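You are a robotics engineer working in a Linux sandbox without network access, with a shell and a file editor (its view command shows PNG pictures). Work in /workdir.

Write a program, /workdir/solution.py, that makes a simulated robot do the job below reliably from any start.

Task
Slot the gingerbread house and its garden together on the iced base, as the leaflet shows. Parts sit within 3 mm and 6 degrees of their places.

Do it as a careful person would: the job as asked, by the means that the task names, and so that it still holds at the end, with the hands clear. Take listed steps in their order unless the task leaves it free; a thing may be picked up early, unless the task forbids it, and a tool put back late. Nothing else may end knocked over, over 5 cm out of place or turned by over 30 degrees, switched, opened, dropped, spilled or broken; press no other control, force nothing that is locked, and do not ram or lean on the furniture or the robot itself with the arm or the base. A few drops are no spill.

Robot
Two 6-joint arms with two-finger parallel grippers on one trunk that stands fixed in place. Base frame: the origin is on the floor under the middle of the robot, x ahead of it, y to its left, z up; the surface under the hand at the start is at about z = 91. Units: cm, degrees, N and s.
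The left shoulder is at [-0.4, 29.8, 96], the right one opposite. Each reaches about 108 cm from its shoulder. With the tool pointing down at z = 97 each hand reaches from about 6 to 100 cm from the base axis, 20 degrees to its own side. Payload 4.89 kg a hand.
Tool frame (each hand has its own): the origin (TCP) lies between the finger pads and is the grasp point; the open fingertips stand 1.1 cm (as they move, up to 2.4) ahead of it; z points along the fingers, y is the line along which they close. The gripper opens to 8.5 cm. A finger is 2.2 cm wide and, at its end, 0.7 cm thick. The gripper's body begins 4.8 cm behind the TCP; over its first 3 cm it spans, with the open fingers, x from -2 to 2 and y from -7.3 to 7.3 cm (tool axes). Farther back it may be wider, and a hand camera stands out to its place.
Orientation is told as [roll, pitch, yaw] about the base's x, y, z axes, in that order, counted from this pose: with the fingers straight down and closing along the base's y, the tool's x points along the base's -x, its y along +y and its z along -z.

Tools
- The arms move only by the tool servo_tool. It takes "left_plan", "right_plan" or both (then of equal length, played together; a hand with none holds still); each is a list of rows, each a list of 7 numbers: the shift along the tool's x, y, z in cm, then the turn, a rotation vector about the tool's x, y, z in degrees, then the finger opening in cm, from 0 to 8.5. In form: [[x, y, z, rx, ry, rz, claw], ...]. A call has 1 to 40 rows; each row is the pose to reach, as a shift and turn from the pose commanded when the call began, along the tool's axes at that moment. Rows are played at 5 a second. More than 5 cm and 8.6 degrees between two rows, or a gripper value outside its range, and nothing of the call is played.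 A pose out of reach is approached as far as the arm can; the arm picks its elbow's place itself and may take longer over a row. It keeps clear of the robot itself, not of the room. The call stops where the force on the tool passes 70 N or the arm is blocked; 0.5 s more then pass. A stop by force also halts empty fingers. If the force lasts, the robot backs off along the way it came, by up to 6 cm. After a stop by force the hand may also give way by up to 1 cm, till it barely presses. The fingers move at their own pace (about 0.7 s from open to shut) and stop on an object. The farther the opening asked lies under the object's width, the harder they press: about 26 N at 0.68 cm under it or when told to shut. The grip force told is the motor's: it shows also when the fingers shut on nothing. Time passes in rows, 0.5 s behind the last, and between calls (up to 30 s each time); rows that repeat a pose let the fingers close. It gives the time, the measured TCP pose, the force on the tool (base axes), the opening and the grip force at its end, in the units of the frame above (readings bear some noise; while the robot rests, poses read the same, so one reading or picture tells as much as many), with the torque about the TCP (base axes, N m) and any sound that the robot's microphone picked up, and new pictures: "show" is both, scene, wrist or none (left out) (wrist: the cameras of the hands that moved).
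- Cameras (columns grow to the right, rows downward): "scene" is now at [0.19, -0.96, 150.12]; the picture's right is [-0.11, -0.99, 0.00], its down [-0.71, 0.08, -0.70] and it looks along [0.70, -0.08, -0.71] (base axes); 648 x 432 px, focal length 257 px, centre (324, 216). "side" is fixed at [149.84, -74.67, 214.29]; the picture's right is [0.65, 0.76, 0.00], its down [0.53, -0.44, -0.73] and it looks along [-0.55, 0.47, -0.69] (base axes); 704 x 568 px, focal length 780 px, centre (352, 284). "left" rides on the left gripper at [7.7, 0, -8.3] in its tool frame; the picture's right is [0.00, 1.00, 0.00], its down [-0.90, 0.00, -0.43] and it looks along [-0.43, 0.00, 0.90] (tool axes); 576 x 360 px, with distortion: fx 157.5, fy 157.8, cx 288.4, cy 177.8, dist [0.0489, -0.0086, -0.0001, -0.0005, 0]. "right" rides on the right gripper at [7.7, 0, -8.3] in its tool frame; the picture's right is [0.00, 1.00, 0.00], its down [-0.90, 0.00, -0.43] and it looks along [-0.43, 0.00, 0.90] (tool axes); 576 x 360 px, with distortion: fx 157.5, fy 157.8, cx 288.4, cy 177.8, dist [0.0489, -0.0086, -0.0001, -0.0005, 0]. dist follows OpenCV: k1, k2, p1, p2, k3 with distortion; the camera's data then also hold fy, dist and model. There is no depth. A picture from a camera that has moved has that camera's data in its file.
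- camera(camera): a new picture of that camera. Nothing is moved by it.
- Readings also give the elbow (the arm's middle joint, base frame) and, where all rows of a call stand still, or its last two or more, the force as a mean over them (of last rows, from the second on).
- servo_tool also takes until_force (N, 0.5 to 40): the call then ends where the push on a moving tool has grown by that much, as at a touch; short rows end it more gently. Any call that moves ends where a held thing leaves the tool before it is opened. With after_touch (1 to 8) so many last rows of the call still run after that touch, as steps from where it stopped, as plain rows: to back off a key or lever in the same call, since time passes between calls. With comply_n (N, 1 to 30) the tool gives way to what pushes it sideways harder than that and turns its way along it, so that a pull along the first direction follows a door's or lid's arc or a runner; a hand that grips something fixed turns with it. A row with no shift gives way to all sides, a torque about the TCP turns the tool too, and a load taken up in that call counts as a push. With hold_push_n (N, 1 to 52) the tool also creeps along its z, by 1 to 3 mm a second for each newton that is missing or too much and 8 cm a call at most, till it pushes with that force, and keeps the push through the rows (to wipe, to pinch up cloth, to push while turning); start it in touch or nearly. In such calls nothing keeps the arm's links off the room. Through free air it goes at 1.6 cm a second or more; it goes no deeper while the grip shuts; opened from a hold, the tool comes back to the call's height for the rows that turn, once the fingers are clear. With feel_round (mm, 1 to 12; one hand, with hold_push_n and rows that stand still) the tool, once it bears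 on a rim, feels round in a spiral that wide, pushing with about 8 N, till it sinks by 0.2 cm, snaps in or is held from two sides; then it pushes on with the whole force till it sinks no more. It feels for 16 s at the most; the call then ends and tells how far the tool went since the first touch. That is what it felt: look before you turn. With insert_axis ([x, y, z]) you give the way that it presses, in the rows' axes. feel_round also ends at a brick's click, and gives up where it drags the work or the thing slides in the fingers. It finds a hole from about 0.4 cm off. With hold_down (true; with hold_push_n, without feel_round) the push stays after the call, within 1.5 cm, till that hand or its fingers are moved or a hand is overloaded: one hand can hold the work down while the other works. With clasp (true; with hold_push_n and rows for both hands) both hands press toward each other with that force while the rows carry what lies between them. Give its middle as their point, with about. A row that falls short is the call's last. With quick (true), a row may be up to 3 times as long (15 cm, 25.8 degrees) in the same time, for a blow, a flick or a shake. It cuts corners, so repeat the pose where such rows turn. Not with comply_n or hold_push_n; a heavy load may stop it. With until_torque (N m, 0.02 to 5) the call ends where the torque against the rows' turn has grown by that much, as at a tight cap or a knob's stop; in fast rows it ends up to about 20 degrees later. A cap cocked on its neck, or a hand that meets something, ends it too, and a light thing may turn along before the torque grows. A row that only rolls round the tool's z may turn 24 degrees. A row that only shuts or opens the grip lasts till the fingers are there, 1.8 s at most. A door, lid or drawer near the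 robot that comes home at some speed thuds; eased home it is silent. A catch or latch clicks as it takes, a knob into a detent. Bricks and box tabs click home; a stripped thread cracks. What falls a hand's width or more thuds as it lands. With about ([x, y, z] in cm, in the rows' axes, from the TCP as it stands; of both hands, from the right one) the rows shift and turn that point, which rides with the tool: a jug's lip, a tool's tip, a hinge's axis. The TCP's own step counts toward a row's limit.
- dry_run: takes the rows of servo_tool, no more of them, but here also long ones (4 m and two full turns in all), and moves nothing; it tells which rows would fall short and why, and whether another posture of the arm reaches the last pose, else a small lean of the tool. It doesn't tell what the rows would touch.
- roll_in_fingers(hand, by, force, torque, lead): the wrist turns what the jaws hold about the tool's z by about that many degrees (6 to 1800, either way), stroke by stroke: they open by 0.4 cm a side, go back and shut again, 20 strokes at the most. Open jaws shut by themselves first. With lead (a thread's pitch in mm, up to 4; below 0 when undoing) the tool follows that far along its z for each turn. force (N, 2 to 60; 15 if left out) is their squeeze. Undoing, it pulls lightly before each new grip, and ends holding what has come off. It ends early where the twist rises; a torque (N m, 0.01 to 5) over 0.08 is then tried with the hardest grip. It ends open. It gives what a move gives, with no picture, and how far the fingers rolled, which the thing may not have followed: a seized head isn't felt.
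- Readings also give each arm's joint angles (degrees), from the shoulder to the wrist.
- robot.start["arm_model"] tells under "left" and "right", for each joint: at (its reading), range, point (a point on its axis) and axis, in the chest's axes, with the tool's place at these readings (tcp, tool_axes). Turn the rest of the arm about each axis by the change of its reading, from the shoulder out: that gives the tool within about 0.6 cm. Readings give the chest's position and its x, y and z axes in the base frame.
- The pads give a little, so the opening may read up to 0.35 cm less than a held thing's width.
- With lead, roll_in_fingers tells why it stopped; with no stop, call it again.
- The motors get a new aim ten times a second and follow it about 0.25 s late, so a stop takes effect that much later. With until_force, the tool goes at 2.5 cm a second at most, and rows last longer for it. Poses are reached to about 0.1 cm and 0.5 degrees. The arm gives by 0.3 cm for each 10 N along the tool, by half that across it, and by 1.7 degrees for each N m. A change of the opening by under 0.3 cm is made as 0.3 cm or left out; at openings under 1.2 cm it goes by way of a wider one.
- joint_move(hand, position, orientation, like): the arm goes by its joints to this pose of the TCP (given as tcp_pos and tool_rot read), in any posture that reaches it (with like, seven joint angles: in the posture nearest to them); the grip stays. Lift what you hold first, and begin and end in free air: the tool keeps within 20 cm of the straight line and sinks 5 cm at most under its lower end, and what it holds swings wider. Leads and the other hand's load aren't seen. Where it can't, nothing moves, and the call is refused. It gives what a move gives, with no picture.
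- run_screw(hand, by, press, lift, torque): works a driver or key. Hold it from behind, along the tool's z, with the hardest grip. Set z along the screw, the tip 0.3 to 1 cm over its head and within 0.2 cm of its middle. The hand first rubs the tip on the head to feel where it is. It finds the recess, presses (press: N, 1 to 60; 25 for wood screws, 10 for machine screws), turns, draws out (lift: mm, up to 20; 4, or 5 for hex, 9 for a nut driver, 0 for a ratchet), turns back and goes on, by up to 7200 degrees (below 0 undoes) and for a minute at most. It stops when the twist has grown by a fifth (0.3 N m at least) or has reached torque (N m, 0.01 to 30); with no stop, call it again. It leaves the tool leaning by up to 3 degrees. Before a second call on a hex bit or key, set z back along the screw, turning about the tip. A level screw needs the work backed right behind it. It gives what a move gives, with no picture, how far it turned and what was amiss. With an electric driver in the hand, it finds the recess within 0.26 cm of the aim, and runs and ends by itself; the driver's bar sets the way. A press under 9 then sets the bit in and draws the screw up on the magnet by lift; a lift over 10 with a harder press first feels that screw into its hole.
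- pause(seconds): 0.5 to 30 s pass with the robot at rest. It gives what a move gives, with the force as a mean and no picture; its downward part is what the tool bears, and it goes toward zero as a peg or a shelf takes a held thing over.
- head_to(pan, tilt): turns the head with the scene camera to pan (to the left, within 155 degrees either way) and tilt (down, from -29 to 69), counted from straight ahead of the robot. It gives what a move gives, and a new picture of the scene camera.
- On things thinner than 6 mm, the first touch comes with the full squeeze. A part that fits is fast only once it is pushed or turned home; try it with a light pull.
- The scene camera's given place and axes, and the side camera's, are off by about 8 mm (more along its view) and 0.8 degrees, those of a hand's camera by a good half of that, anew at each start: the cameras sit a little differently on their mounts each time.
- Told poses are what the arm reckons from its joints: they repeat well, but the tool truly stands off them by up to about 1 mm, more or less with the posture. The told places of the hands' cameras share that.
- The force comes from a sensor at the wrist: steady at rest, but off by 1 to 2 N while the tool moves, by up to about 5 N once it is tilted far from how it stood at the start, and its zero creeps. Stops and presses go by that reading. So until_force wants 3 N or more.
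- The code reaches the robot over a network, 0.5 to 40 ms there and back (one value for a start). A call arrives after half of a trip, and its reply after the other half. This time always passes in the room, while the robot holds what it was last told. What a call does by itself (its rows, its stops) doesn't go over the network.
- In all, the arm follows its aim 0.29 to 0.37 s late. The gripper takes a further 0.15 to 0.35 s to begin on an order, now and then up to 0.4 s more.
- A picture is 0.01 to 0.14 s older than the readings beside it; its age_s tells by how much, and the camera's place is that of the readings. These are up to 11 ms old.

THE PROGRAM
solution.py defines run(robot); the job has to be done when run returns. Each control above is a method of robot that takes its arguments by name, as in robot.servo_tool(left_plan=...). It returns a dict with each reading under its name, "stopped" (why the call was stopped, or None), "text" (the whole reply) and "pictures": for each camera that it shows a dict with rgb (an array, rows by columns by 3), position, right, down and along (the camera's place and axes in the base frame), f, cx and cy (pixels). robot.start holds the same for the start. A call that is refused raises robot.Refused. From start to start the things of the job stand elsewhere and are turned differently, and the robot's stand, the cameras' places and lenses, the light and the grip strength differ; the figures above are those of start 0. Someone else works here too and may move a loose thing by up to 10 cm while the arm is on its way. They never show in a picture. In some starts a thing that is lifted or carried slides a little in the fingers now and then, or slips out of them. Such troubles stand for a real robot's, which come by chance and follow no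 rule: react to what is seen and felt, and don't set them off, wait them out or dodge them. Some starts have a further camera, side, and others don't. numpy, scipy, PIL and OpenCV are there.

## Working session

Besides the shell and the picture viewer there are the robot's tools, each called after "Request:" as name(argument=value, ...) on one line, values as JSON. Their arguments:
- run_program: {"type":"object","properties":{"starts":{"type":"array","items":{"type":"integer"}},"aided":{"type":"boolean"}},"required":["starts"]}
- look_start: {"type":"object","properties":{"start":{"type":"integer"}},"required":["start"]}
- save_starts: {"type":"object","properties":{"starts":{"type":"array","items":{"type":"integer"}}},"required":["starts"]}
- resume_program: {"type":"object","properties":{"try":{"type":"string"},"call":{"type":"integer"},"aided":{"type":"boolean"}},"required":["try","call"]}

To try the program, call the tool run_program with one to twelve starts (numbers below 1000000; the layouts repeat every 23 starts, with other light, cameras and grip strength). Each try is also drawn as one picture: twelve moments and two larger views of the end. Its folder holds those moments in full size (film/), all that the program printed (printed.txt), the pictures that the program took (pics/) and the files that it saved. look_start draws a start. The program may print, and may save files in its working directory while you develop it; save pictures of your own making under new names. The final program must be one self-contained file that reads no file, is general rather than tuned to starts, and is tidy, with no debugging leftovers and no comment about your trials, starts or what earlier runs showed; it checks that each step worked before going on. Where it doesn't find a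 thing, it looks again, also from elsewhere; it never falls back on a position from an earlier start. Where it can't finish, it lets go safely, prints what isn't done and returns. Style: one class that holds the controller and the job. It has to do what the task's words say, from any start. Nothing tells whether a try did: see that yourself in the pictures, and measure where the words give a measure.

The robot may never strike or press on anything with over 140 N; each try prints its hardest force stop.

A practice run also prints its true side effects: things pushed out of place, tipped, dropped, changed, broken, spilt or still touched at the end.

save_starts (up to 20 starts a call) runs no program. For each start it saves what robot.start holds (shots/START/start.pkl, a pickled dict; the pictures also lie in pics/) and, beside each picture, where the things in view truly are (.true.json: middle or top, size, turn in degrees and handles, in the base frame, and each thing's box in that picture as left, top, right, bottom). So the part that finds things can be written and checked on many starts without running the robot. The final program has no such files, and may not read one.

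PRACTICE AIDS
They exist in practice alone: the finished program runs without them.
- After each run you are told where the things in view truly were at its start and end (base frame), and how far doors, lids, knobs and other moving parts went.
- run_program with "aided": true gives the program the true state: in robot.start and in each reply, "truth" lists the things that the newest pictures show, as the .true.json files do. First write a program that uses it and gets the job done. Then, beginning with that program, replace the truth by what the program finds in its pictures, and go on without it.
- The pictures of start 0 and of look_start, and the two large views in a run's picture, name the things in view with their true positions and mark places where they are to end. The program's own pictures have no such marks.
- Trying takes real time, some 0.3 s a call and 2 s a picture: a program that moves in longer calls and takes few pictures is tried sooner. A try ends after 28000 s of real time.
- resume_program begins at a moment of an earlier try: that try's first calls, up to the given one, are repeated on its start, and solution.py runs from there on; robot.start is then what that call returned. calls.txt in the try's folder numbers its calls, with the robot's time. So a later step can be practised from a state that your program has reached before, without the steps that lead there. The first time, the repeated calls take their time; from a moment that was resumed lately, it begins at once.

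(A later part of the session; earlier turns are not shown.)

```bash
cd /workdir && sed -n 1,300p src/b_job.py
```

```text
# ---------------------------------------------------------------- the job

# Where each part stands in its rack, in the frame of the board that carries both racks.
RACKED = {
    "wall 1": (0, -9, 0.3), "wall 2": (0, -4.5, 0.3),
    "door gable": (0, 0, 1.5), "window gable": (0, 4.5, 1.5),
    "fence 1": (50, -3.2, 1.5), "fence 2": (60, -3.2, 1.5),
    "lower tree half 1": (50, 1, 1.5), "lower tree half 2": (60, 1, 1.5),
    "pointed tree half 1": (50, 5.2, 0.3), "pointed tree half 2": (60, 5.2, 0.3),
    "candy stick": (55, -12.4, 1.4)}
LOOSE = ("roof 1", "roof 2", "red lollipop", "yellow lollipop")

# The leaflet's steps in their order: where each part ends, in the frame of the base.
CROSSWISE = (0, 0, 90)
HOLE_DEPTH = 1.2
PLACES = {
    "window gable": pose((-4.5, 8.5, 0)), "door gable": pose((-4.5, -0.5, 0)),
    "wall 1": pose((-9.5, 4, 0), CROSSWISE), "wall 2": pose((0.5, 4, 0), CROSSWISE),
    "roof 1": pose((-8.22, 4, 8.75), (0, -45, 0)),
    "roof 2": pose((-0.78, 4, 8.75), (0, 45, 0)) @ HALF_TURN,
    "candy stick": pose((-4.5, 4, 12.75), CROSSWISE),
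    "lower tree half 1": pose((9.5, 5.5, 0)), "lower tree half 2": pose((9.5, -4.5, 0)),
    "pointed tree half 1": pose((9.5, 5.5, 0), CROSSWISE),
    "pointed tree half 2": pose((9.5, -4.5, 0), CROSSWISE),
    "red lollipop": pose((-8.5, -5.5, STICK - HOLE_DEPTH)),
    "yellow lollipop": pose((-0.5, -5.5, STICK - HOLE_DEPTH)),
    "fence 1": pose((-10.1, -9.2, 0)), "fence 2": pose((1.1, -9.2, 0))}

# The plates that a part slots onto, and the height at which its slots catch them.
SUPPORTS = {"wall 1": ("door gable", "window gable"), "wall 2": ("door gable", "window gable"),
            "pointed tree half 1": ("lower tree half 1",),
            "pointed tree half 2": ("lower tree half 2",)}
CATCH = {"wall": 3.0, "pointed tree half": 3.8}
UNCOVERED = ("candy stick", "pointed tree half", "red lollipop", "yellow lollipop", "fence")

# pinch: the height at which the fingers take the part, foot: that of its lowest end,
# entry: how far over its place it first may touch, width: what lies between the pads,
# opening: that of the fingers as they come and go.
Handling = namedtuple("Handling", "pinch foot entry width opening")
HANDLING = {
    "window gable": Handling(9.3, -1.2, 1.2, 0.8, 2.0),
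    "door gable": Handling(9.3, -1.2, 1.2, 0.8, 2.0),
    "wall": Handling(4.7, 0, 7.4, 0.8, 2.0),
    "roof": Handling(1.6, 0, 0.9, 2.05, 3.6),
    "candy stick": Handling(0.68, 0, 0.6, 1.2, 2.4),
    "lower tree half": Handling(6.5, -1.2, 1.2, 0.8, 2.0),
    "pointed tree half": Handling(8.72, 0, 7.5, 0.8, 1.8),
    "red lollipop": Handling(0, -STICK, HOLE_DEPTH, 2.12, 3.6),
    "yellow lollipop": Handling(0, -STICK, HOLE_DEPTH, 2.12, 3.6),
    "fence": Handling(2.0, -1.2, 1.2, 0.8, 1.8)}

TABLE_FRONT, TABLE_MIDDLE, TABLE_REACH = 30, (62, 3), (36, 62)
SKY = directions_all_round(160)[88:]
WAYS_OUT = [(0, 4), (0, 8), (9, 0), (0, 13), (8, 8), (0, 19), (20, 0), (0, 26), (16, 14)]
DETOURS = np.array([(15, 0, 0, 0, 0, 0), (0, 15, 0, 15, 0, 0), (0, 0, 15, 15, 0, 0)])
JOINT_WEIGHTS = np.array([1, 1, 0.7, 0.4, 0.4, 0.2])
AT_REST = (-23, 0, 62, 62, 90, 0)
FULL_GAP = 8.5
APPROACH, LIFT, HOVER = 4.5, 3.2, 2.2
TOUCH, SEATED = 3.5, 0.35
ATTEMPTS = 8
SQUEEZES, LIGHT_GRIP = (0.2, 0.26, 0.33, 0.4), 3.5  # gingerbread keeps a dent from about 7 N on

# Where to try again, along a part and across it, when it has met a rim.
TRIES = np.array([[(0, 0), (0, 1), (0, -1), (1, 0), (-1, 0)],
                  [(0, 0), (0, 2), (0, -2), (2, 0), (-2, 0)],
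                  [(0, 0), (1, 1), (-1, -1), (1, -1), (-1, 1)]])


def kind_of(name):
    return name.rstrip(" 12")


def is_plate(name):
    return HANDLING[kind_of(name)].width < 1


def is_support(name):
    return any(name in supports for supports in SUPPORTS.values())


def tries(name):
    """Where to aim a part, beside its place: rounds of tries."""
    if kind_of(name) in CATCH:
        return TRIES[..., ::-1] * (0.15, 0.1)
    if "roof" in name:
        return TRIES * (0.1, 0.05) + (0.12, 0)  # it slides down to the gables' lips by itself
    return TRIES * (0.11 if "lollipop" in name else (0.14 if is_plate(name) else 0.06, 0.055))


def spread(shift, turn):
    """How far a pose may be off: along its axes, and about them."""
    return np.r_[np.broadcast_to(shift, 3), np.broadcast_to(turn, 3)].astype(float)


IN_SLOT = spread((0.04, 0.05, 0.04), (1.5, 0.2, 0.5))


def yaw_of(matrix):
    return np.degrees(np.arctan2(matrix[1, 0], matrix[0, 0]))


def slanted(azimuth, elevation, distance):
    return carry(pose(turn=(0, 0, azimuth)) @ pose(turn=(0, -elevation, 0)), (distance, 0, 0))


def cheapest_first(choices):
    """Sorts tuples by the cost that each begins with."""
    return sorted(choices, key=lambda choice: choice[0])


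def strain(joints):
    """A cost for postures near the arm's limits."""
    if joints is None:
        return np.inf
    return (max(35 - joints[2], 0) / 8 + max(-15 - joints[0], 0) / 10
            + ((joints[4] - 90) / 50) ** 2 + (joints[5] / 150) ** 6)


class GingerbreadBuilder:
    """Keeps a model of the table, moves the arms through it and builds the house."""

    def __init__(self, robot):
        self.robot = robot
        self.tools, self.gaps, self.grips, self.forces = {}, {}, {}, {}
        self.openings = dict.fromkeys(SIDES, FULL_GAP)
        self.parent, self.local, self.tints = {}, {}, {}
        self.read(robot.start)
        self.put("table", pose((0, 0, TABLE_TOP)))
        self.put("mast", SAME)
        for hand in SIDES:
            self.put(hand + " camera", self.told_pose(robot.start["pictures"][hand]), hand)

    # ------------------------------------------------------------ the model of the table

    def put(self, name, world_pose, parent=None):
        """Notes where a thing is; from now on it rides with its parent."""
        self.local[name] = inv(self.pose_of(parent)) @ world_pose
        self.parent[name] = parent

    def forget(self, name):
        self.local.pop(name, None)
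        self.parent.pop(name, None)

    def pose_of(self, name, view=None):
        """A thing's pose in the robot's base frame, now or when a view was taken."""
        if name is None:
            return SAME
        if name in SIDES:
            return (view or self).tools[name]
        return self.pose_of(self.parent[name], view) @ self.local[name]

    def middle_of(self, name):
        return carry(self.pose_of(name), np.mean(bounds_of(self.pieces_of(name)), axis=0))

    def pieces_of(self, name, view=None):
        if name in SIDES:
            return gripper(round((view or self).gaps[name], 1))
        if "roof" in name and self.parent[name] in SIDES:
            return gripped_roof(round(yaw_of(inv(self.local[name])) / 5) * 5,
                                round(self.grips[self.parent[name]]))
        return SHAPES.get(kind_of(name), [])

    def riders(self, name):
        return [n for n, parent in self.parent.items() if parent == name and self.pieces_of(n)]

    def clearance(self, hand, joints, gap, limit, ignore=(), load=(), other_joints=None):
        """How near the arm, and the points of a load (tool frame), come to anything else."""
        tool, arm = arm_at(hand, joints)
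        other_tool, other_arm = arm_at(
            other(hand), self.joints[other(hand)] if other_joints is None else other_joints)
        balls = np.vstack([gripper_points(round(gap, 1)), *[np.c_[p, np.zeros(len(p))] for p in load]])
        points = np.vstack([carry(tool, balls[:, :3]), arm[:, :3]])
        radii = np.r_[balls[:, 3], arm[:, 3]]
        for name in [*self.local, other(hand)]:
            if name not in ignore and self.parent.get(name) != hand and self.pieces_of(name):
                at = other_tool if name in SIDES else self.pose_of(name)
                limit = distance_to(self.pieces_of(name), carry(inv(at), points), radii, limit)
        return min(limit, (cdist(points, other_arm[:, :3]).min(1) - radii).min() - ARM_RADIUS - 2)

    # ------------------------------------------------------------ moving

    def read(self, reply):
        self.joints = {hand: np.delete(reply[hand + "_joint angles"], 2) for hand in SIDES}
        for hand in SIDES:
            turn = Rotation.from_euler("xyz", reply[hand + "_tool_rot"], degrees=True)
            self.tools[hand] = pose(reply[hand + "_tcp_pos"],
                                    turn.as_rotvec(degrees=True)) @ FINGERS_DOWN
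            self.gaps[hand], self.grips[hand] = reply[hand + "_finger_gap"], reply[hand + "_grip_force"]
            self.forces[hand] = np.array(reply.get(hand + "_mean force")
                                         or reply[hand + "_contact_force"])

    def play(self, hand, rows, **options):
        """Plays rows of six numbers with the opening that the hand is to have."""
        plan = [[*map(float, row), float(self.openings[hand])] for row in rows]
        try:
            reply = self.robot.servo_tool(**{hand + "_plan": plan}, **options)
        except self.robot.Refused as refusal:
            return {"stopped": str(refusal)}
        self.read(reply)
        return reply

    def set_fingers(self, hand, opening):
        if opening != self.openings[hand]:
            self.openings[hand] = opening
            self.play(hand, np.zeros((6, 6)))

    def glide(self, hand, goal, pace=0.4, touch=None):
        """Moves the tool straight to the goal, so far a row; tells whether nothing stopped it."""
        for _ in range(6):
            move = numbers_of(inv(self.tools[hand]) @ goal)
            count = int(max(norm(move[:3]) / pace, norm(move[3:]) / 3)) + 1
            rows = [np.round(move * k / count / STEPS) * STEPS for k in range(1, min(count, 38) + 1)]
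            if self.play(hand, rows + rows[-1:] * 2, **({"until_force": touch} if touch else {}))["stopped"]:
                return False
            if count <= 38:
                return True
        return False

    def shift(self, hand, by, pace=0.4, touch=None):
        return self.glide(hand, pose(by) @ self.tools[hand], pace, touch)

    @staticmethod
    def leg(hand, start, end):
        """Joint angles from start to end, one set for each row, setting off and ending gently."""
        tools = [arm_at(hand, joints)[0] for joints in np.linspace(start, end, 9)]
        steps = np.array([numbers_of(inv(a) @ b) for a, b in zip(tools, tools[1:])])
        rows = 8 * max(norm(steps[:, :3], axis=1).max() / 4.2, norm(steps[:, 3:], axis=1).max() / 7.4,
                       np.abs(end - start).max() / 8 / 9)
        count = int(rows * np.pi / 2) + 2
        return [start + (end - start) * (1 - np.cos(np.pi * k / count)) / 2
                for k in range(1, count + 1)]

    @staticmethod
    def withdrawn(hand, tool, back, rise):
        """Joint angles for the tool so far back and higher, drawn in toward the shoulder if need be."""
        inward = unit((shoulder_of(hand) - tool[:3, 3]) * (1, 1, 0))
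        for drawn_in in range(0, back + rise + 1, 2):
            joints = joints_for(hand, pose(rise * UP + drawn_in * inward) @ tool @ pose((0, 0, -back)))
            if joints is not None:
                return joints
        return None

    def route(self, hand, goal):
        """Rows of joint angles that lead to the goal clear of everything, or None."""
        start, first, last = self.tools[hand], self.joints[hand], joints_for(hand, goal)
        if last is None:
            return None
        load = [carry(self.local[name], p.points[::2])
                for name in self.riders(hand) for p in self.pieces_of(name)]
        gap = self.gaps[hand] if load else self.openings[hand]
        ends = [(tool[:3, 3], self.clearance(hand, joints, gap, 1.5, load=load))
                for tool, joints in ((start, first), (goal, last))]
        stops = [self.withdrawn(hand, tool, *way) for tool in (start, goal) for way in WAYS_OUT]
        stops = np.array([first, last, *(joints for joints in stops if joints is not None)])
        chance = np.random.default_rng(0)
        detours = chance.choice(stops, (40, 2)).mean(1) + chance.normal(size=(40, 3)) @ DETOURS
        stops = np.vstack([stops, np.clip(detours, *JOINT_RANGE.T)])
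        lengths = cdist(stops * JOINT_WEIGHTS, stops * JOINT_WEIGHTS) + 8

        def is_clear(joints):
            tcp = arm_at(hand, joints)[0][:3, 3]
            needs = [(norm(tcp - at), room - 0.1) for at, room in ends]
            need = min(2.5, *(max(room, min(room, 0) + 0.12 * way) for way, room in needs))
            return self.clearance(hand, joints, gap, need, load=load) >= need

        @lru_cache(maxsize=None)
        def is_open(a, b):
            way = norm(arm_at(hand, stops[a])[0][:3, 3] - arm_at(hand, stops[b])[0][:3, 3])
            count = int(max(way / 1.5, np.abs(stops[a] - stops[b]).max() / 6)) + 2
            return all(map(is_clear, chance.permutation(np.linspace(stops[a], stops[b], count + 1))))

        for attempt in range(120):
            if attempt == 1:
                lengths[:, [not is_clear(joints) for joints in stops]] = np.inf
            before = dijkstra(lengths, indices=0, return_predecessors=True)[1]
            path = [1]
            while path[0] > 0:
                path.insert(0, before[path[0]])
            if path[0] < 0:
                break
            legs = list(zip(path, path[1:]))
            closed = next((leg for leg in legs if not is_open(*leg)), None)
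            if closed is None:
                return [joints for a, b in legs for joints in self.leg(hand, stops[a], stops[b])] + [last]
            lengths[closed] = np.inf
        return None

    def travel(self, hand, goal):
        """Takes the tool to the goal through free air; tells whether it got there."""
        route = self.route(hand, goal)
        if route is None:
            return False
        tools = [arm_at(hand, joints)[0] for joints in route]
        while tools:
            rows = []
            while tools and len(rows) < 40 and not (rows and norm(rows[-1][3:]) > 140):
                end = tools.pop(0)
```

```bash
cd /workdir && sed -n 300,580p src/b_job.py
```

```text
                end = tools.pop(0)
                rows.append(numbers_of(inv(self.tools[hand]) @ end))
            stopped = self.play(hand, rows)["stopped"]
            miss = numbers_of(inv(self.tools[hand]) @ end)
            if stopped or norm(miss[:3]) > 0.7 or norm(miss[3:]) > 2:
                return False
        return True

    def park(self, *hands):
        """Takes these hands, or both, out of the way; one may have to wait for the other."""
        for hand in hands or (*SIDES, *SIDES):
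            rest = arm_at(hand, AT_REST)[0]
            if norm(self.tools[hand][:3, 3] - rest[:3, 3]) > 1:
                self.travel(hand, rest)

    def make_way_for(self, hand):
        self.park(other(hand))
        if norm(self.joints[other(hand)] - AT_REST) > 5:
            self.park()

    # ------------------------------------------------------------ taking pictures

    @staticmethod
    def told_pose(picture):
        return from_axes(picture["position"], picture["along"], picture["down"])

    def view_from(self, camera, picture):
        image = picture["rgb"].astype(np.float32)
        return SimpleNamespace(camera=camera + " camera", lens=picture, image=image,
                               rows=180 if camera in SIDES else len(image),
                               tools=dict(self.tools), gaps=dict(self.gaps))

    def snap(self, hand):
        reply = self.play(hand, np.zeros((2, 6)), show="wrist")
        return self.view_from(hand, reply["pictures"][hand])

    def overview(self, pan=0, tilt=42):
        self.park()
        reply = self.robot.head_to(pan=pan, tilt=tilt)
        self.read(reply)
        self.put("scene camera", self.told_pose(reply["pictures"]["scene"]))
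        return self.view_from("scene", reply["pictures"]["scene"])

    def look(self, hand, point, offsets, roll=None, clear_to=4, other_joints=None):
        """A list of one view of the point from about one of the offsets; empty if there is no way.

        The line of sight has to be free up to `clear_to` from the point. The hand also keeps
        clear of the other arm at `other_joints`, where that is going next.
        """
        wish = np.r_[self.joints[hand][:5], self.joints[hand][5] if roll is None else roll]
        mount = pose(-self.local[hand + " camera"][:3, 3])
        choices = []
        for offset in np.array(offsets, float):
            ways = np.array([unit(offset), *[way for way in SKY if angle(way, offset) < 55]])
            free = self.cast(point + norm(offset) * ways, -ways, without=hand)[0] > norm(offset) - clear_to
            for way, farther, turn in product(ways[free], (1, 1.3, 1.7), range(0, 360, 45)):
                tool = (from_axes(point + way * norm(offset) * farther, -way, (0.1, 1, 0))
                        @ pose(turn=(0, 0, turn)) @ mount)
                joints = joints_for(hand, tool)
                if joints is not None:
                    choices.append((angle(way, offset) / 14 + 5 * farther + strain(joints) / 2
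                                    + norm(joints - wish) / 90, joints, tool))
        tries = 0
        for _, joints, tool in cheapest_first(choices)[:300]:
            if tries < 8 and all(self.clearance(hand, joints, self.openings[hand], 3, other_joints=at) >= 3
                                 for at in (None, other_joints)):
                if self.travel(hand, tool):
                    return [self.snap(hand)]
                tries += 1
        return []

    def look_round(self, point, azimuths, distance=20, elevation=50):
        """Views of the point from several sides, taken by the nearer hand."""
        hand = "left" if point[1] > 0 else "right"
        self.make_way_for(hand)
        return [view for azimuth in azimuths for view in
                self.look(hand, point, [slanted(azimuth, elevation, distance)], clear_to=7)]

    # ------------------------------------------------------------ measuring by edges

    def cast(self, origins, rays, view=None, without=None):
        """How far rays run in the model, without one thing, and the colours that they meet."""
        runs, colours = np.full(len(rays), np.inf), np.full(len(rays), COLOUR_NUMBER["room"])
        for name in (name for name in [*self.local, *SIDES] if name != without):
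            into = inv(self.pose_of(name, view))
            starts, turned = np.broadcast_to(carry(into, origins), rays.shape), rays @ into[:3, :3].T
            for p in self.pieces_of(name, view):
                which, run = hits(p, starts, turned)
                nearer = run < runs[which]
                runs[which[nearer]], colours[which[nearer]] = run[nearer], p.colour
        return runs, colours

    def edges(self, name, view, reach):
        """Pairs the thing's edges, where the model says that they show, with the picture's."""
        reach = max(reach, 4) if "lollipop" in name else reach  # a glossy ball's rim is blurred
        pieces = [p for p in self.pieces_of(name, view) if p.colour not in UNMEASURED]
        points = np.vstack([p.points for p in pieces])
        camera = self.pose_of(view.camera, view)
        to_camera = inv(camera) @ self.pose_of(name, view)
        seen = carry(to_camera, points)
        rays = unit(seen)
        across = unit(np.cross(rays, np.vstack([p.directions for p in pieces]) @ to_camera[:3, :3].T))
        pixels = project(view.lens, seen)
        keep = np.flatnonzero((rays[:, 2] > 0.42) & np.all(pixels > reach + 3, axis=1)
                              & np.all(pixels < np.array(view.image.shape[1::-1]) - reach - 4, axis=1))

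        def either_side(width):
            turned = np.vstack([unit(rays[keep] + sign * width * across[keep]) for sign in (-1, 1)])
            runs, colours = self.cast(camera[:3, 3], turned @ camera[:3, :3].T, view)
            return runs.reshape(2, -1).min(0), colours.reshape(2, -1).T

        runs, colours = either_side(1e-4)
        shows = ((np.abs(runs - norm(seen[keep], axis=1)) < 0.15) & (colours[:, 0] != colours[:, 1])
                 & np.all(colours != COLOUR_NUMBER["unknown"], axis=1))
        keep, colours = keep[shows], colours[shows]
        single = np.unique((pixels[keep] / 1.5).round(), axis=0, return_index=True)[1]
        keep, colours = keep[single], colours[single]
        lone = np.all(either_side(1.6 / view.lens["f"])[1] == colours, axis=1)
        keep, colours = keep[lone], colours[lone]
        if not len(keep):
            return None
        along = project(view.lens, seen[keep] + 0.01 * np.cross(across[keep], rays[keep])) - pixels[keep]
        normals = unit(along[:, ::-1] * (1, -1))
        aside = project(view.lens, seen[keep] + 0.01 * across[keep]) - pixels[keep]
        normals *= np.sign((normals * aside).sum(1))[:, None]
        offsets, found = find_edges(view.image, pixels[keep], normals, colours, reach)
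        outward = np.where(colours[:, 0] == pieces[0].colour, 1, -1) * ("lollipop" in name)
        return SimpleNamespace(name=name, view=view, points=points[keep][found], count=len(keep),
                               normals=normals[found], outward=outward[found],
                               pixels=(pixels[keep] + offsets[:, None] * normals)[found])

    def edge_errors(self, edges):
        """How far the edges lie off, in pixels. A ball may look a little larger or smaller."""
        view = edges.view
        to_camera = inv(self.pose_of(view.camera, view)) @ self.pose_of(edges.name, view)
        errors = ((project(view.lens, carry(to_camera, edges.points)) - edges.pixels)
                  * edges.normals).sum(1)
        swelling = np.clip(errors, -1.5, 1.5) @ edges.outward / (len(errors) + 4)
        return errors - swelling * edges.outward

    def pair_edges(self, names, views, reach):
        return [edges for name in names for view in views if (edges := self.edges(name, view, reach))]

    def match(self, names, views):
        """The share of the things' edges that show where the model has them."""
        pairs = self.pair_edges(names, views, 2)
        return (sum((np.abs(self.edge_errors(edges)) < 0.8).sum() for edges in pairs)
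                / max(sum(edges.count for edges in pairs), 15))

    def fit(self, spreads, views, reach=4, seen=None):
        """Adjusts the poses of things, each by about its spread, till their edges match the views.

        What rides with a hand is adjusted along the tool's axes, all else along its own.
        """
        before = {name: self.local[name] for name in spreads}
        numbers = np.zeros(6 * len(spreads))

        def errors(trial):
            for name, six in zip(spreads, trial.reshape(-1, 6)):
                in_hand = self.parent[name] in SIDES
                self.local[name] = step(six) @ before[name] if in_hand else before[name] @ step(six)
            return np.concatenate([self.edge_errors(edges) for edges in pairs])

        for width in [r for r in (12, 7, 4) if r <= reach] + [2.5, 2]:
            pairs = self.pair_edges(seen or spreads, views, width)
            if pairs:
                numbers = solve(errors, np.concatenate(list(spreads.values())), numbers)
                errors(numbers)

    # ------------------------------------------------------------ finding by colours

    def note_tint(self, view):
        """Takes a camera's colour cast from the base, which is white."""
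        to_camera = inv(self.pose_of(view.camera, view)) @ self.pose_of("base")
        points = np.array(list(product(range(-12, 13, 2), range(-8, 9, 2), [0])))
        white = np.median(sample(view.image, project(view.lens, carry(to_camera, points))[None])[0], axis=0)
        self.tints[view.camera] = (white + 1) / (white.mean() + 1)

    def probes(self, name, members):
        """Points in and round a thing (its own frame) that should show a colour, or should not."""
        inside, outside = {}, {}
        for member in members:
            at = inv(self.pose_of(name)) @ self.pose_of(member)
            for p in self.pieces_of(member):
                colour, spokes = list(COLOURS)[p.colour], p.points - p.centre
                if colour not in ("wood", "shade", "stick", "paper", "unknown"):
                    inside.setdefault(colour, []).append(carry(at, p.centre + 0.7 * spokes))
                    if member == name and colour != "white" and name != "leaflet":
                        outside.setdefault(colour, []).append(p.points + 0.8 * unit(spokes * (1, 1, 0)))
        probes = []
        for groups, weight in ((inside, 1), (outside, -0.7)):
            for colour, points in groups.items():
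                points = np.vstack(points)
                points = points[np.random.default_rng(0).permutation(len(points))[:60]]
                probes.append((colour, points, weight / len(points) / len(inside)))
        return probes

    def unexplained(self, view, members):
        """A mask of the pixels that show neither the hand nor a part other than these."""
        mask = np.zeros(view.image.shape[:2], np.float32)
        mask[:view.rows] = 1
        for name in set(PLACES).intersection(self.local).difference(members):
            to_camera = inv(self.pose_of(view.camera, view)) @ self.pose_of(name, view)
            for p in self.pieces_of(name):
                seen = carry(to_camera, p.corners)
                if unit(seen)[:, 2].min() > 0.3:
                    outline = cv2.convexHull(project(view.lens, seen).round().astype(np.int32))
                    cv2.fillConvexPoly(mask, outline, 0)
        return cv2.erode(mask, np.ones((3, 3)))

    def scan(self, name, views, around, extent, heights, yaws):
        """Tries a thing all over an area and leaves it where its colours fit best; gives that fit."""
        cell = 0.4
        self.put(name, SAME)
        members = self.riders(name) + ([] if name == "board" else [name])
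        probes = self.probes(name, members)
        border = int(max(norm(points[:, :2], axis=1).max() for _, points, _ in probes) / cell) + 2
        counts = (np.broadcast_to(extent, 2) / cell).astype(int)
        grid = np.stack(np.meshgrid(*[centre + cell * np.arange(-n - border, n + border + 1)
                                      for centre, n in zip(around[:2], counts)], indexing="ij"), -1)
        rows, columns = 2 * counts + 1
        places = grid[border:-border, border:-border].reshape(-1, 2)
        sights = [(view, colour_maps(view.image / self.tints.get(view.camera, 1)),
                   self.unexplained(view, members)) for view in views]

        @lru_cache(maxsize=None)
        def layer(colour, z):
            total, weight = np.zeros(grid.shape[:2], np.float32), 0.15 * np.sqrt(len(views))
            for view, maps, mask in sights:
                seen = carry(inv(self.pose_of(view.camera, view)),
                             np.dstack([grid, np.full(grid.shape[:2], z)]))
                pixels = project(view.lens, seen)
                shows = (unit(seen)[..., 2] > 0.42) * sample(mask, pixels)
                total, weight = total + shows * sample(maps[colour], pixels), weight + shows
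            return total / (weight + 1e-6)

        best = (-np.inf,)
        for height, yaw in product(heights, yaws):
            score = np.zeros((rows, columns), np.float32)
            for colour, points, weight in probes:
                for x, y, z in carry(pose((0, 0, height), (0, 0, yaw)), points):
                    i, j = border + round(x / cell), border + round(y / cell)
                    score += weight * layer(colour, round(z * 2) / 2)[i:i + rows, j:j + columns]
            if score.max() > best[0]:
                best = score.max(), pose((*places[score.argmax()], height), (0, 0, yaw))
        self.put(name, best[1])
        return best[0]

    def stick_scores(self, name, view, ways):
        """How well the view shows a lollipop's stick, were it to point along each of the ways."""
        camera = self.pose_of(view.camera, view)
        to_camera = inv(camera) @ self.pose_of(name, view)
        seen = carry(to_camera, -ways[:, None] * np.linspace(1.5, STICK - 0.2, 15)[:, None])
        aside = unit(np.cross(seen, to_camera[:3, 3]))
        pixels = project(view.lens, seen[..., None, :] + ACROSS_STICK[:, None] * aside[..., None, :])
        profiles = np.log(sample(view.image, pixels.reshape(len(ways), -1, 2)) / self.tints[view.camera] + 6)
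        likeness = stick_likeness(profiles.reshape(len(ways), 5, 3, -1, 3).mean(2))
        middles = seen[:, 1::3].reshape(-1, 3)
        runs, colours = self.cast(camera[:3, 3], unit(middles) @ camera[:3, :3].T, view, name)
        shows = ((runs > norm(middles, axis=1) - 0.2) & (colours != COLOUR_NUMBER["hole"])
                 & (norm(np.cross(unit(middles), to_camera[:3, 3]), axis=1) > 1.4))
        return (likeness * shows.reshape(-1, 5)).mean(1)

    def find_stick(self, name, views, doubt):
        """Turns a lollipop about its ball, by about so much, to where the views show its stick.

        Gives how well they show it: 1 for each view that shows all of it plainly.
        """
        ways = np.vstack([UP, directions_all_round(5000)])
        ways = ways[ways[:, 2] >= np.cos(np.radians(min(4 * doubt, 180)))]
        nudges = np.array(list(product(range(-5, 6), range(-5, 6), [0])))
        for spacing in (0.012, 0.003, 0):
            scores = sum(self.stick_scores(name, view, ways) for view in views)
            best = np.argmax(scores - 0.1 * np.log1p((np.degrees(np.arccos(ways[:, 2])) / doubt) ** 2))
            turn = turn_onto(UP, ways[best])
            ways = unit(carry(turn, UP + spacing * nudges))
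        self.local[name] = self.local[name] @ turn
        return scores[best]
```

```bash
cd /workdir && sed -n 1,290p src/b2_job.py
```

```text
    # ------------------------------------------------------------ finding the things

    def survey(self):
        """Finds everything on the table and measures how the hands' cameras are mounted."""
        view = self.overview()
        self.put("board", SAME)
        for name, place in RACKED.items():
            self.put(name, pose(place), "board")
        self.scan("board", [view], (72, 34), (22, 28), [BOARD_TOP], np.arange(-115, -64, 1.5))
        self.scan("base", [view], (56, 5), (24, 32), [BASE_TOP], np.arange(0, 360, 3))
        self.scan("leaflet", [self.overview(tilt=30)], (90, 34), (16, 30), [TABLE_TOP], [-90])
        if not (self.calibrate("left") and self.calibrate("right") and self.locate_board()):
            return False
        self.note_tint(self.overview())
        for name in LOOSE:
            self.locate(name)
        return True

    def calibrate(self, hand):
        """Measures the camera's place on the hand from views of the base all round."""
        camera = hand + " camera"
        spreads = {"base": spread(1, 3), camera: spread(0.5, 0.5)}
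        told = self.local[camera]
        self.make_way_for(hand)
        for _ in range(3):
            self.local[camera] = told
            views = self.look(hand, self.middle_of("base"), [(0, 0, 27)], 0)
            if not self.recognise_base(views):
                self.scan("base", [self.overview()], TABLE_MIDDLE, TABLE_REACH, [BASE_TOP],
                          np.arange(0, 360, 3))
                continue
            for azimuth, roll in ((180, 90), (90, 140), (0, 20), (-90, -70), (0, -140)):
                elevation = 90 if roll == -140 else 63
                views += self.look(hand, self.middle_of("base"), [slanted(azimuth, elevation, 24)], roll)
            self.fit(spreads, views, 12, ["base"])
            self.fit(spreads, views, 2, ["base", hand])
            if len(views) > 3 and min(self.match(["base"], [view]) for view in views) > 0.5:
                self.note_tint(views[0])
                return True
        return False

    def landmarks(self):
        """The base, and the parts that sit on it with little play."""
        return ["base", *filter(is_plate, self.riders("base"))]

    def recognise_base(self, views):
        """Measures the base in views of the spot where it was; tells whether they show it."""
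        before = self.local["base"]
        for reach, loose in ((4, spread(0.2, 0.4)), (12, spread(1, 3)), (7, spread(2, 4))):
            self.local["base"] = before
            if reach == 7:
                self.scan("base", views, before[:2, 3], 13, [BASE_TOP], yaw_of(before) + np.arange(-44, 45, 2))
            self.fit({"base": loose}, views, reach, self.landmarks())
            if self.match(["base"], views) > 0.55 or self.match(self.landmarks(), views) > 0.55:
                return True
        self.local["base"] = before
        return False

    def locate_board(self):
        """Measures where the board stands by the parts in its racks."""
        for turn in (0, 40, -40):
            before = self.pose_of("board")
            views = [view for rack in ((0, -2, 5), (55, -2, 4))
                     for view in self.look_round(carry(before, rack), (turn + 150, turn + 260), 27, 60)]
            self.scan("board", views, before[:2, 3], 12, [BOARD_TOP], yaw_of(before) + np.arange(-9, 9, 0.7))
            self.fit({"board": spread((1, 1, 0.02), (0.05, 0.05, 1))}, views, 7, self.riders("board"))
            if self.match(self.riders("board"), views) > 0.35:
                return True
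        return False

    def search(self, name, thorough):
        """Looks for a part all over the table and notes the likeliest place."""
        views = [self.overview()]
        for y, x in product((38, 8, -10, -38), (45, 78)) if thorough else ():
            views += self.look_round((x, y, BOARD_TOP), [180], 32, 80)
        self.scan_for(name, views, TABLE_MIDDLE, TABLE_REACH, 10)

    def scan_for(self, name, views, around, extent, yaw_step):
        if "lollipop" in name:
            return self.scan(name, views, around, extent, np.arange(92, 98, 0.5), [0])
        return self.scan(name, views, around, extent, (91.5, 92, 92.5), np.arange(0, 180, yaw_step))

    def measure_seated(self, name, views):
        """Measures a part that was left in its place. A plate may lean in its slot either way."""
        left_at = self.local[name]
        seat = min((PLACES[name] @ seat for _, seat in self.seats(name)),
                   key=lambda seat: norm(seat - left_at))
        leans = (0, -2, 2, -4, 4, -6, 6, -8, 8) if is_support(name) else (0,)
        choices = [seat @ pose((0, 0, -0.6), (lean, 0, 0)) @ pose((0, 0, 0.6)) for lean in leans]

        def share(choice):
            self.local[name] = choice
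            return self.match([name], views)

        if share(max([left_at, *choices], key=share)) > 0.5 and is_plate(name):
            self.fit({name: IN_SLOT}, views, 2)
        elif "lollipop" in name:
            self.fit({name: spread(0.4, 0.01)}, views, 7)
            ball, tip = self.local[name][:3, 3], carry(seat, (0, 0, -STICK))
            self.local[name] = pose(ball) @ turn_onto(UP, ball - tip)
        else:
            self.fit({name: spread(0.3, 3)}, views, 4)

    def recognise(self, name, views):
        """Measures a part in views of the spot where it was; tells whether they show it."""
        if self.parent[name] == "base":
            if not self.recognise_base(views):
                return False
            self.measure_seated(name, views)
        elif self.parent[name] == "board":
            self.fit({name: spread((0.1, 0.05, 0.05), 0.3)}, views, 2)
        else:
            if self.scan_for(name, views, self.middle_of(name), 13, 3) < 0.25:
                return False
            self.fit({name: spread(0.7, 0.01 if "lollipop" in name else 6)}, views, 7)
            if "lollipop" in name:
                self.find_stick(name, views, 180)
        return self.match([name], views) > 0.35

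    def locate(self, name):
        """Measures a part from close by, and searches the table if it isn't where it was."""
        for attempt in range(5):
            if name not in self.local:
                self.search(name, thorough=attempt > 0)
            middle, first = self.middle_of(name), yaw_of(self.pose_of(name)) - 90 + 50 * attempt
            if self.recognise(name, self.look_round(middle, first + np.array([0, 120, 240]))):
                if norm(self.middle_of(name) - middle) < 4:
                    return True
            elif self.parent[name] is None or attempt > 1:
                self.forget(name)
            elif self.parent[name] == "board":
                self.locate_board()
        return False

    def is_placed(self, name):
        """Whether a part sits home in its place.

        A lollipop leans as its hole lets it, and so does a plate as long as the parts that are to
        hold it upright are still to come.
        """
        now, place = inv(self.pose_of("base")) @ self.pose_of(name), PLACES[name]
        point, limit = carry(inv(self.pose_of(name)), self.middle_of(name)), 6
        if "lollipop" in name:
            point, limit = (0, 0, -STICK), 9
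        elif any(name in SUPPORTS[part] and self.parent.get(part) != "base" for part in SUPPORTS):
            point, limit = (0, 0, 0), 10
        if "lollipop" in name or "candy" in name:
            axis = 2 if "lollipop" in name else 0
            turn = min(angle(now[:3, axis], sign * place[:3, axis]) for sign in (1, -1))
        else:
            turn = min(norm(numbers_of(inv(now) @ place @ twin)[3:]) for twin in (SAME, HALF_TURN))
        slides = "roof" in name or "candy" in name
        return norm(carry(now, point) - carry(place, point)) < (0.27 if slides else 0.33) and turn < limit

    # ------------------------------------------------------------ choosing a hold

    def holds(self, name):
        """Ways to hold a part: a cost, and the tool's pose in the part's frame."""
        how = HANDLING[kind_of(name)]
        if "lollipop" in name or "roof" in name:
            frame = SAME if "roof" in name else inv(self.pose_of(name)) @ pose(self.pose_of(name)[:3, 3])
            spots = [(0, frame @ pose((0, 0, how.pinch), (0, 0, turn))) for turn in range(0, 360, 12)]
            leans = range(-60, 61, 15)
        else:
            rolls = (0, 20, -20) if "candy" in name else (0,)
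            asides = (0, 0.6, -0.6, 1.2, -1.2) if "fence" in name or "wall" in name else (0,)
            spots = [(abs(aside) + abs(roll) / 10 + 4 * rise,
                      pose(turn=(roll, 0, 0)) @ pose((aside, 0, how.pinch + rise), (0, 0, turn)))
                     for roll, aside, rise, turn in product(rolls, asides, (0, 0.15), (0, 180))]
            leans = range(-40, 41, 10)
        for (cost, spot), lean in product(spots, leans):
            sine = np.sin(np.radians(lean))
            hold = (spot @ pose(turn=(0, lean, 0)) @ FINGERS_DOWN
                    @ pose((0.6 * sine, 0, 0.95 - 0.35 * abs(sine) - finger_tip(how.width))))
            stick = carry(inv(hold), -UP * np.linspace(1.2, STICK, 16)[:, None])
            if "lollipop" not in name or distance_to(gripper(2.3), stick, np.full(16, 0.27), 1) > 0.05:
                yield cost + abs(lean) / 15, hold

    def seats(self, name):
        """The poses that a part may take in its place, which all look alike, each with a cost."""
        if "lollipop" in name:
            return [(0, pose(turn=(0, 0, turn))) for turn in range(0, 360, 15)]
        rolls = (0, 20, -20) if "candy" in name else (0,)
        return [(turn / 400, pose(turn=(0, 0, turn)) @ pose(turn=(roll, 0, 0)))
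                for turn, roll in product((0, 180), rolls)]

    def over_place(self, name, seat, height, aside=(0, 0)):
        """The pose of a part that is so high over its place."""
        return self.pose_of("base") @ PLACES[name] @ pose((*aside, height)) @ seat

    @staticmethod
    def pick_poses(place, hold):
        """The tool's poses for a part at this place: on it, drawn back from it, and lifting it."""
        grasp = place @ hold
        return [grasp, grasp @ pose((0, 0, -APPROACH)), pose(LIFT * UP) @ grasp]

    def place_poses(self, name, hold, seat):
        tool = self.over_place(name, seat, 0) @ hold
        return [tool, tool @ pose((0, 0, -APPROACH)),
                self.over_place(name, seat, HANDLING[kind_of(name)].entry + HOVER) @ hold]

    @staticmethod
    def effort(hand, tools):
        """A cost for working at these tool poses; endless where one is out of reach."""
        cost = angle(tools[0][:3, 2], -UP) ** 2 / 1500 + norm(tools[0][:3, 3] - shoulder_of(hand)) / 30
        worst = 0
        for tool in tools:
            if np.isfinite(worst):
                worst = max(worst, strain(joints_for(hand, tool)))
        return cost + worst

    def has_room(self, hand, name, tools):
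        """Whether the open hand is clear of everything but the part at these poses and between."""
        between = [tools[0] @ step(share * numbers_of(inv(tools[0]) @ tool))
                   for tool in tools[1:] for share in (0.3, 0.6, 1)]
        for tool in [tools[0], *between]:
            joints = joints_for(hand, tool)
            if joints is None or self.clearance(hand, joints, HANDLING[kind_of(name)].opening,
                                                0.1, ignore=[name]) < 0.1:
                return False
        return True

    def seats_for(self, hand, name, hold):
        """The seats that the hand reaches with this hold, each with its cost, the best first."""
        camera = (hold @ self.local[hand + " camera"])[:3, 3]
        choices = []
        for cost, seat in self.seats(name):
            behind_roof = ramp(carry(seat, camera)[1], 2, 5) if "lollipop" in name else 0
            cost += self.effort(hand, self.place_poses(name, hold, seat)) + 2 * behind_roof
            if np.isfinite(cost):
                choices.append((cost, seat))
        return cheapest_first(choices)

    def grasps(self, name, tried):
        """Hands and holds with which the part can be taken, each with its cost, the best first."""
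        choices = []
        for hand, (cost, hold) in product(SIDES, self.holds(name)):
            tools = self.pick_poses(self.pose_of(name), hold)
            cost += self.effort(hand, tools) + 1.5 * tried.count(hand)
            if np.isfinite(cost) and self.has_room(hand, name, tools[:1]):
                choices.append((cost, hand, hold))
        return cheapest_first(choices)

    def choose(self, name, tried):
        """Hands and holds to take the part with: first those that also bring it to its place."""
        grasps = self.grasps(name, tried)
        direct = [(cost + more, hand, hold, seat) for cost, hand, hold in grasps
                  for more, seat in self.seats_for(hand, name, hold)]
        direct = ((hand, hold) for _, hand, hold, seat in cheapest_first(direct)
                  if self.has_room(hand, name, self.place_poses(name, hold, seat)))
        others = [grasp[1:] for grasp in grasps if name not in RACKED]
        for hand, hold in chain(islice(direct, 40), others):
            if self.has_room(hand, name, self.pick_poses(self.pose_of(name), hold)):
                yield hand, hold

    def bare_spots(self, hand, radius):
        """The middles of level patches of the table or the board with nothing on them."""
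        disc = np.array([slanted(turn, 0, r) for turn in range(0, 360, 20) for r in (radius / 2, radius)])
        for x, y in product(range(TABLE_FRONT + radius, 78, 3), range(-45, 60, 3)):
            floor = 112 - self.cast(disc + (x, y, 112), np.tile(-UP, (len(disc), 1)), without=hand)[0]
            if np.ptp(floor) < 0.1 and floor[0] < BOARD_TOP + 0.3:
                yield np.array([x, y, floor[0]])

    def handy_places(self, hand, name):
        """Poses on bare spots where the hand can lay a loose part, the handiest first."""
        rise, tilt, radius = (1.2, 79.7, 8) if "lollipop" in name else (0.4, 0, 10)
        attitude = pose(-self.pose_of(name)[:3, 3]) @ self.pose_of(name)
        heading = np.degrees(np.arctan2(attitude[1, 2], attitude[0, 2]))
        attitude = turn_onto(attitude[:3, 2], slanted(heading, 90 - tilt, 1)) @ attitude
        choices = []
        for spot, yaw in product(self.bare_spots(hand, radius), range(0, 360, 30)):
            place = pose(spot + rise * UP, (0, 0, yaw)) @ attitude
            cost = (self.effort(hand, [place @ inv(self.local[name])])
                    + angle(place[:3, 2], shoulder_of(hand) - spot) / 60
                    + norm(spot - self.middle_of("base")) / 15)
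            if np.isfinite(cost):
                choices.append((cost, place))
        return [place for _, place in cheapest_first(choices)]

    # ------------------------------------------------------------ picking and placing

    def grip(self, hand, name):
        """Closes the fingers on a part, no harder than it takes; tells whether they hold it."""
        how = HANDLING[kind_of(name)]
        for squeeze in SQUEEZES:
            self.set_fingers(hand, how.opening)
            self.set_fingers(hand, how.width - squeeze)
            if self.grips[hand] > LIGHT_GRIP:
                break
```

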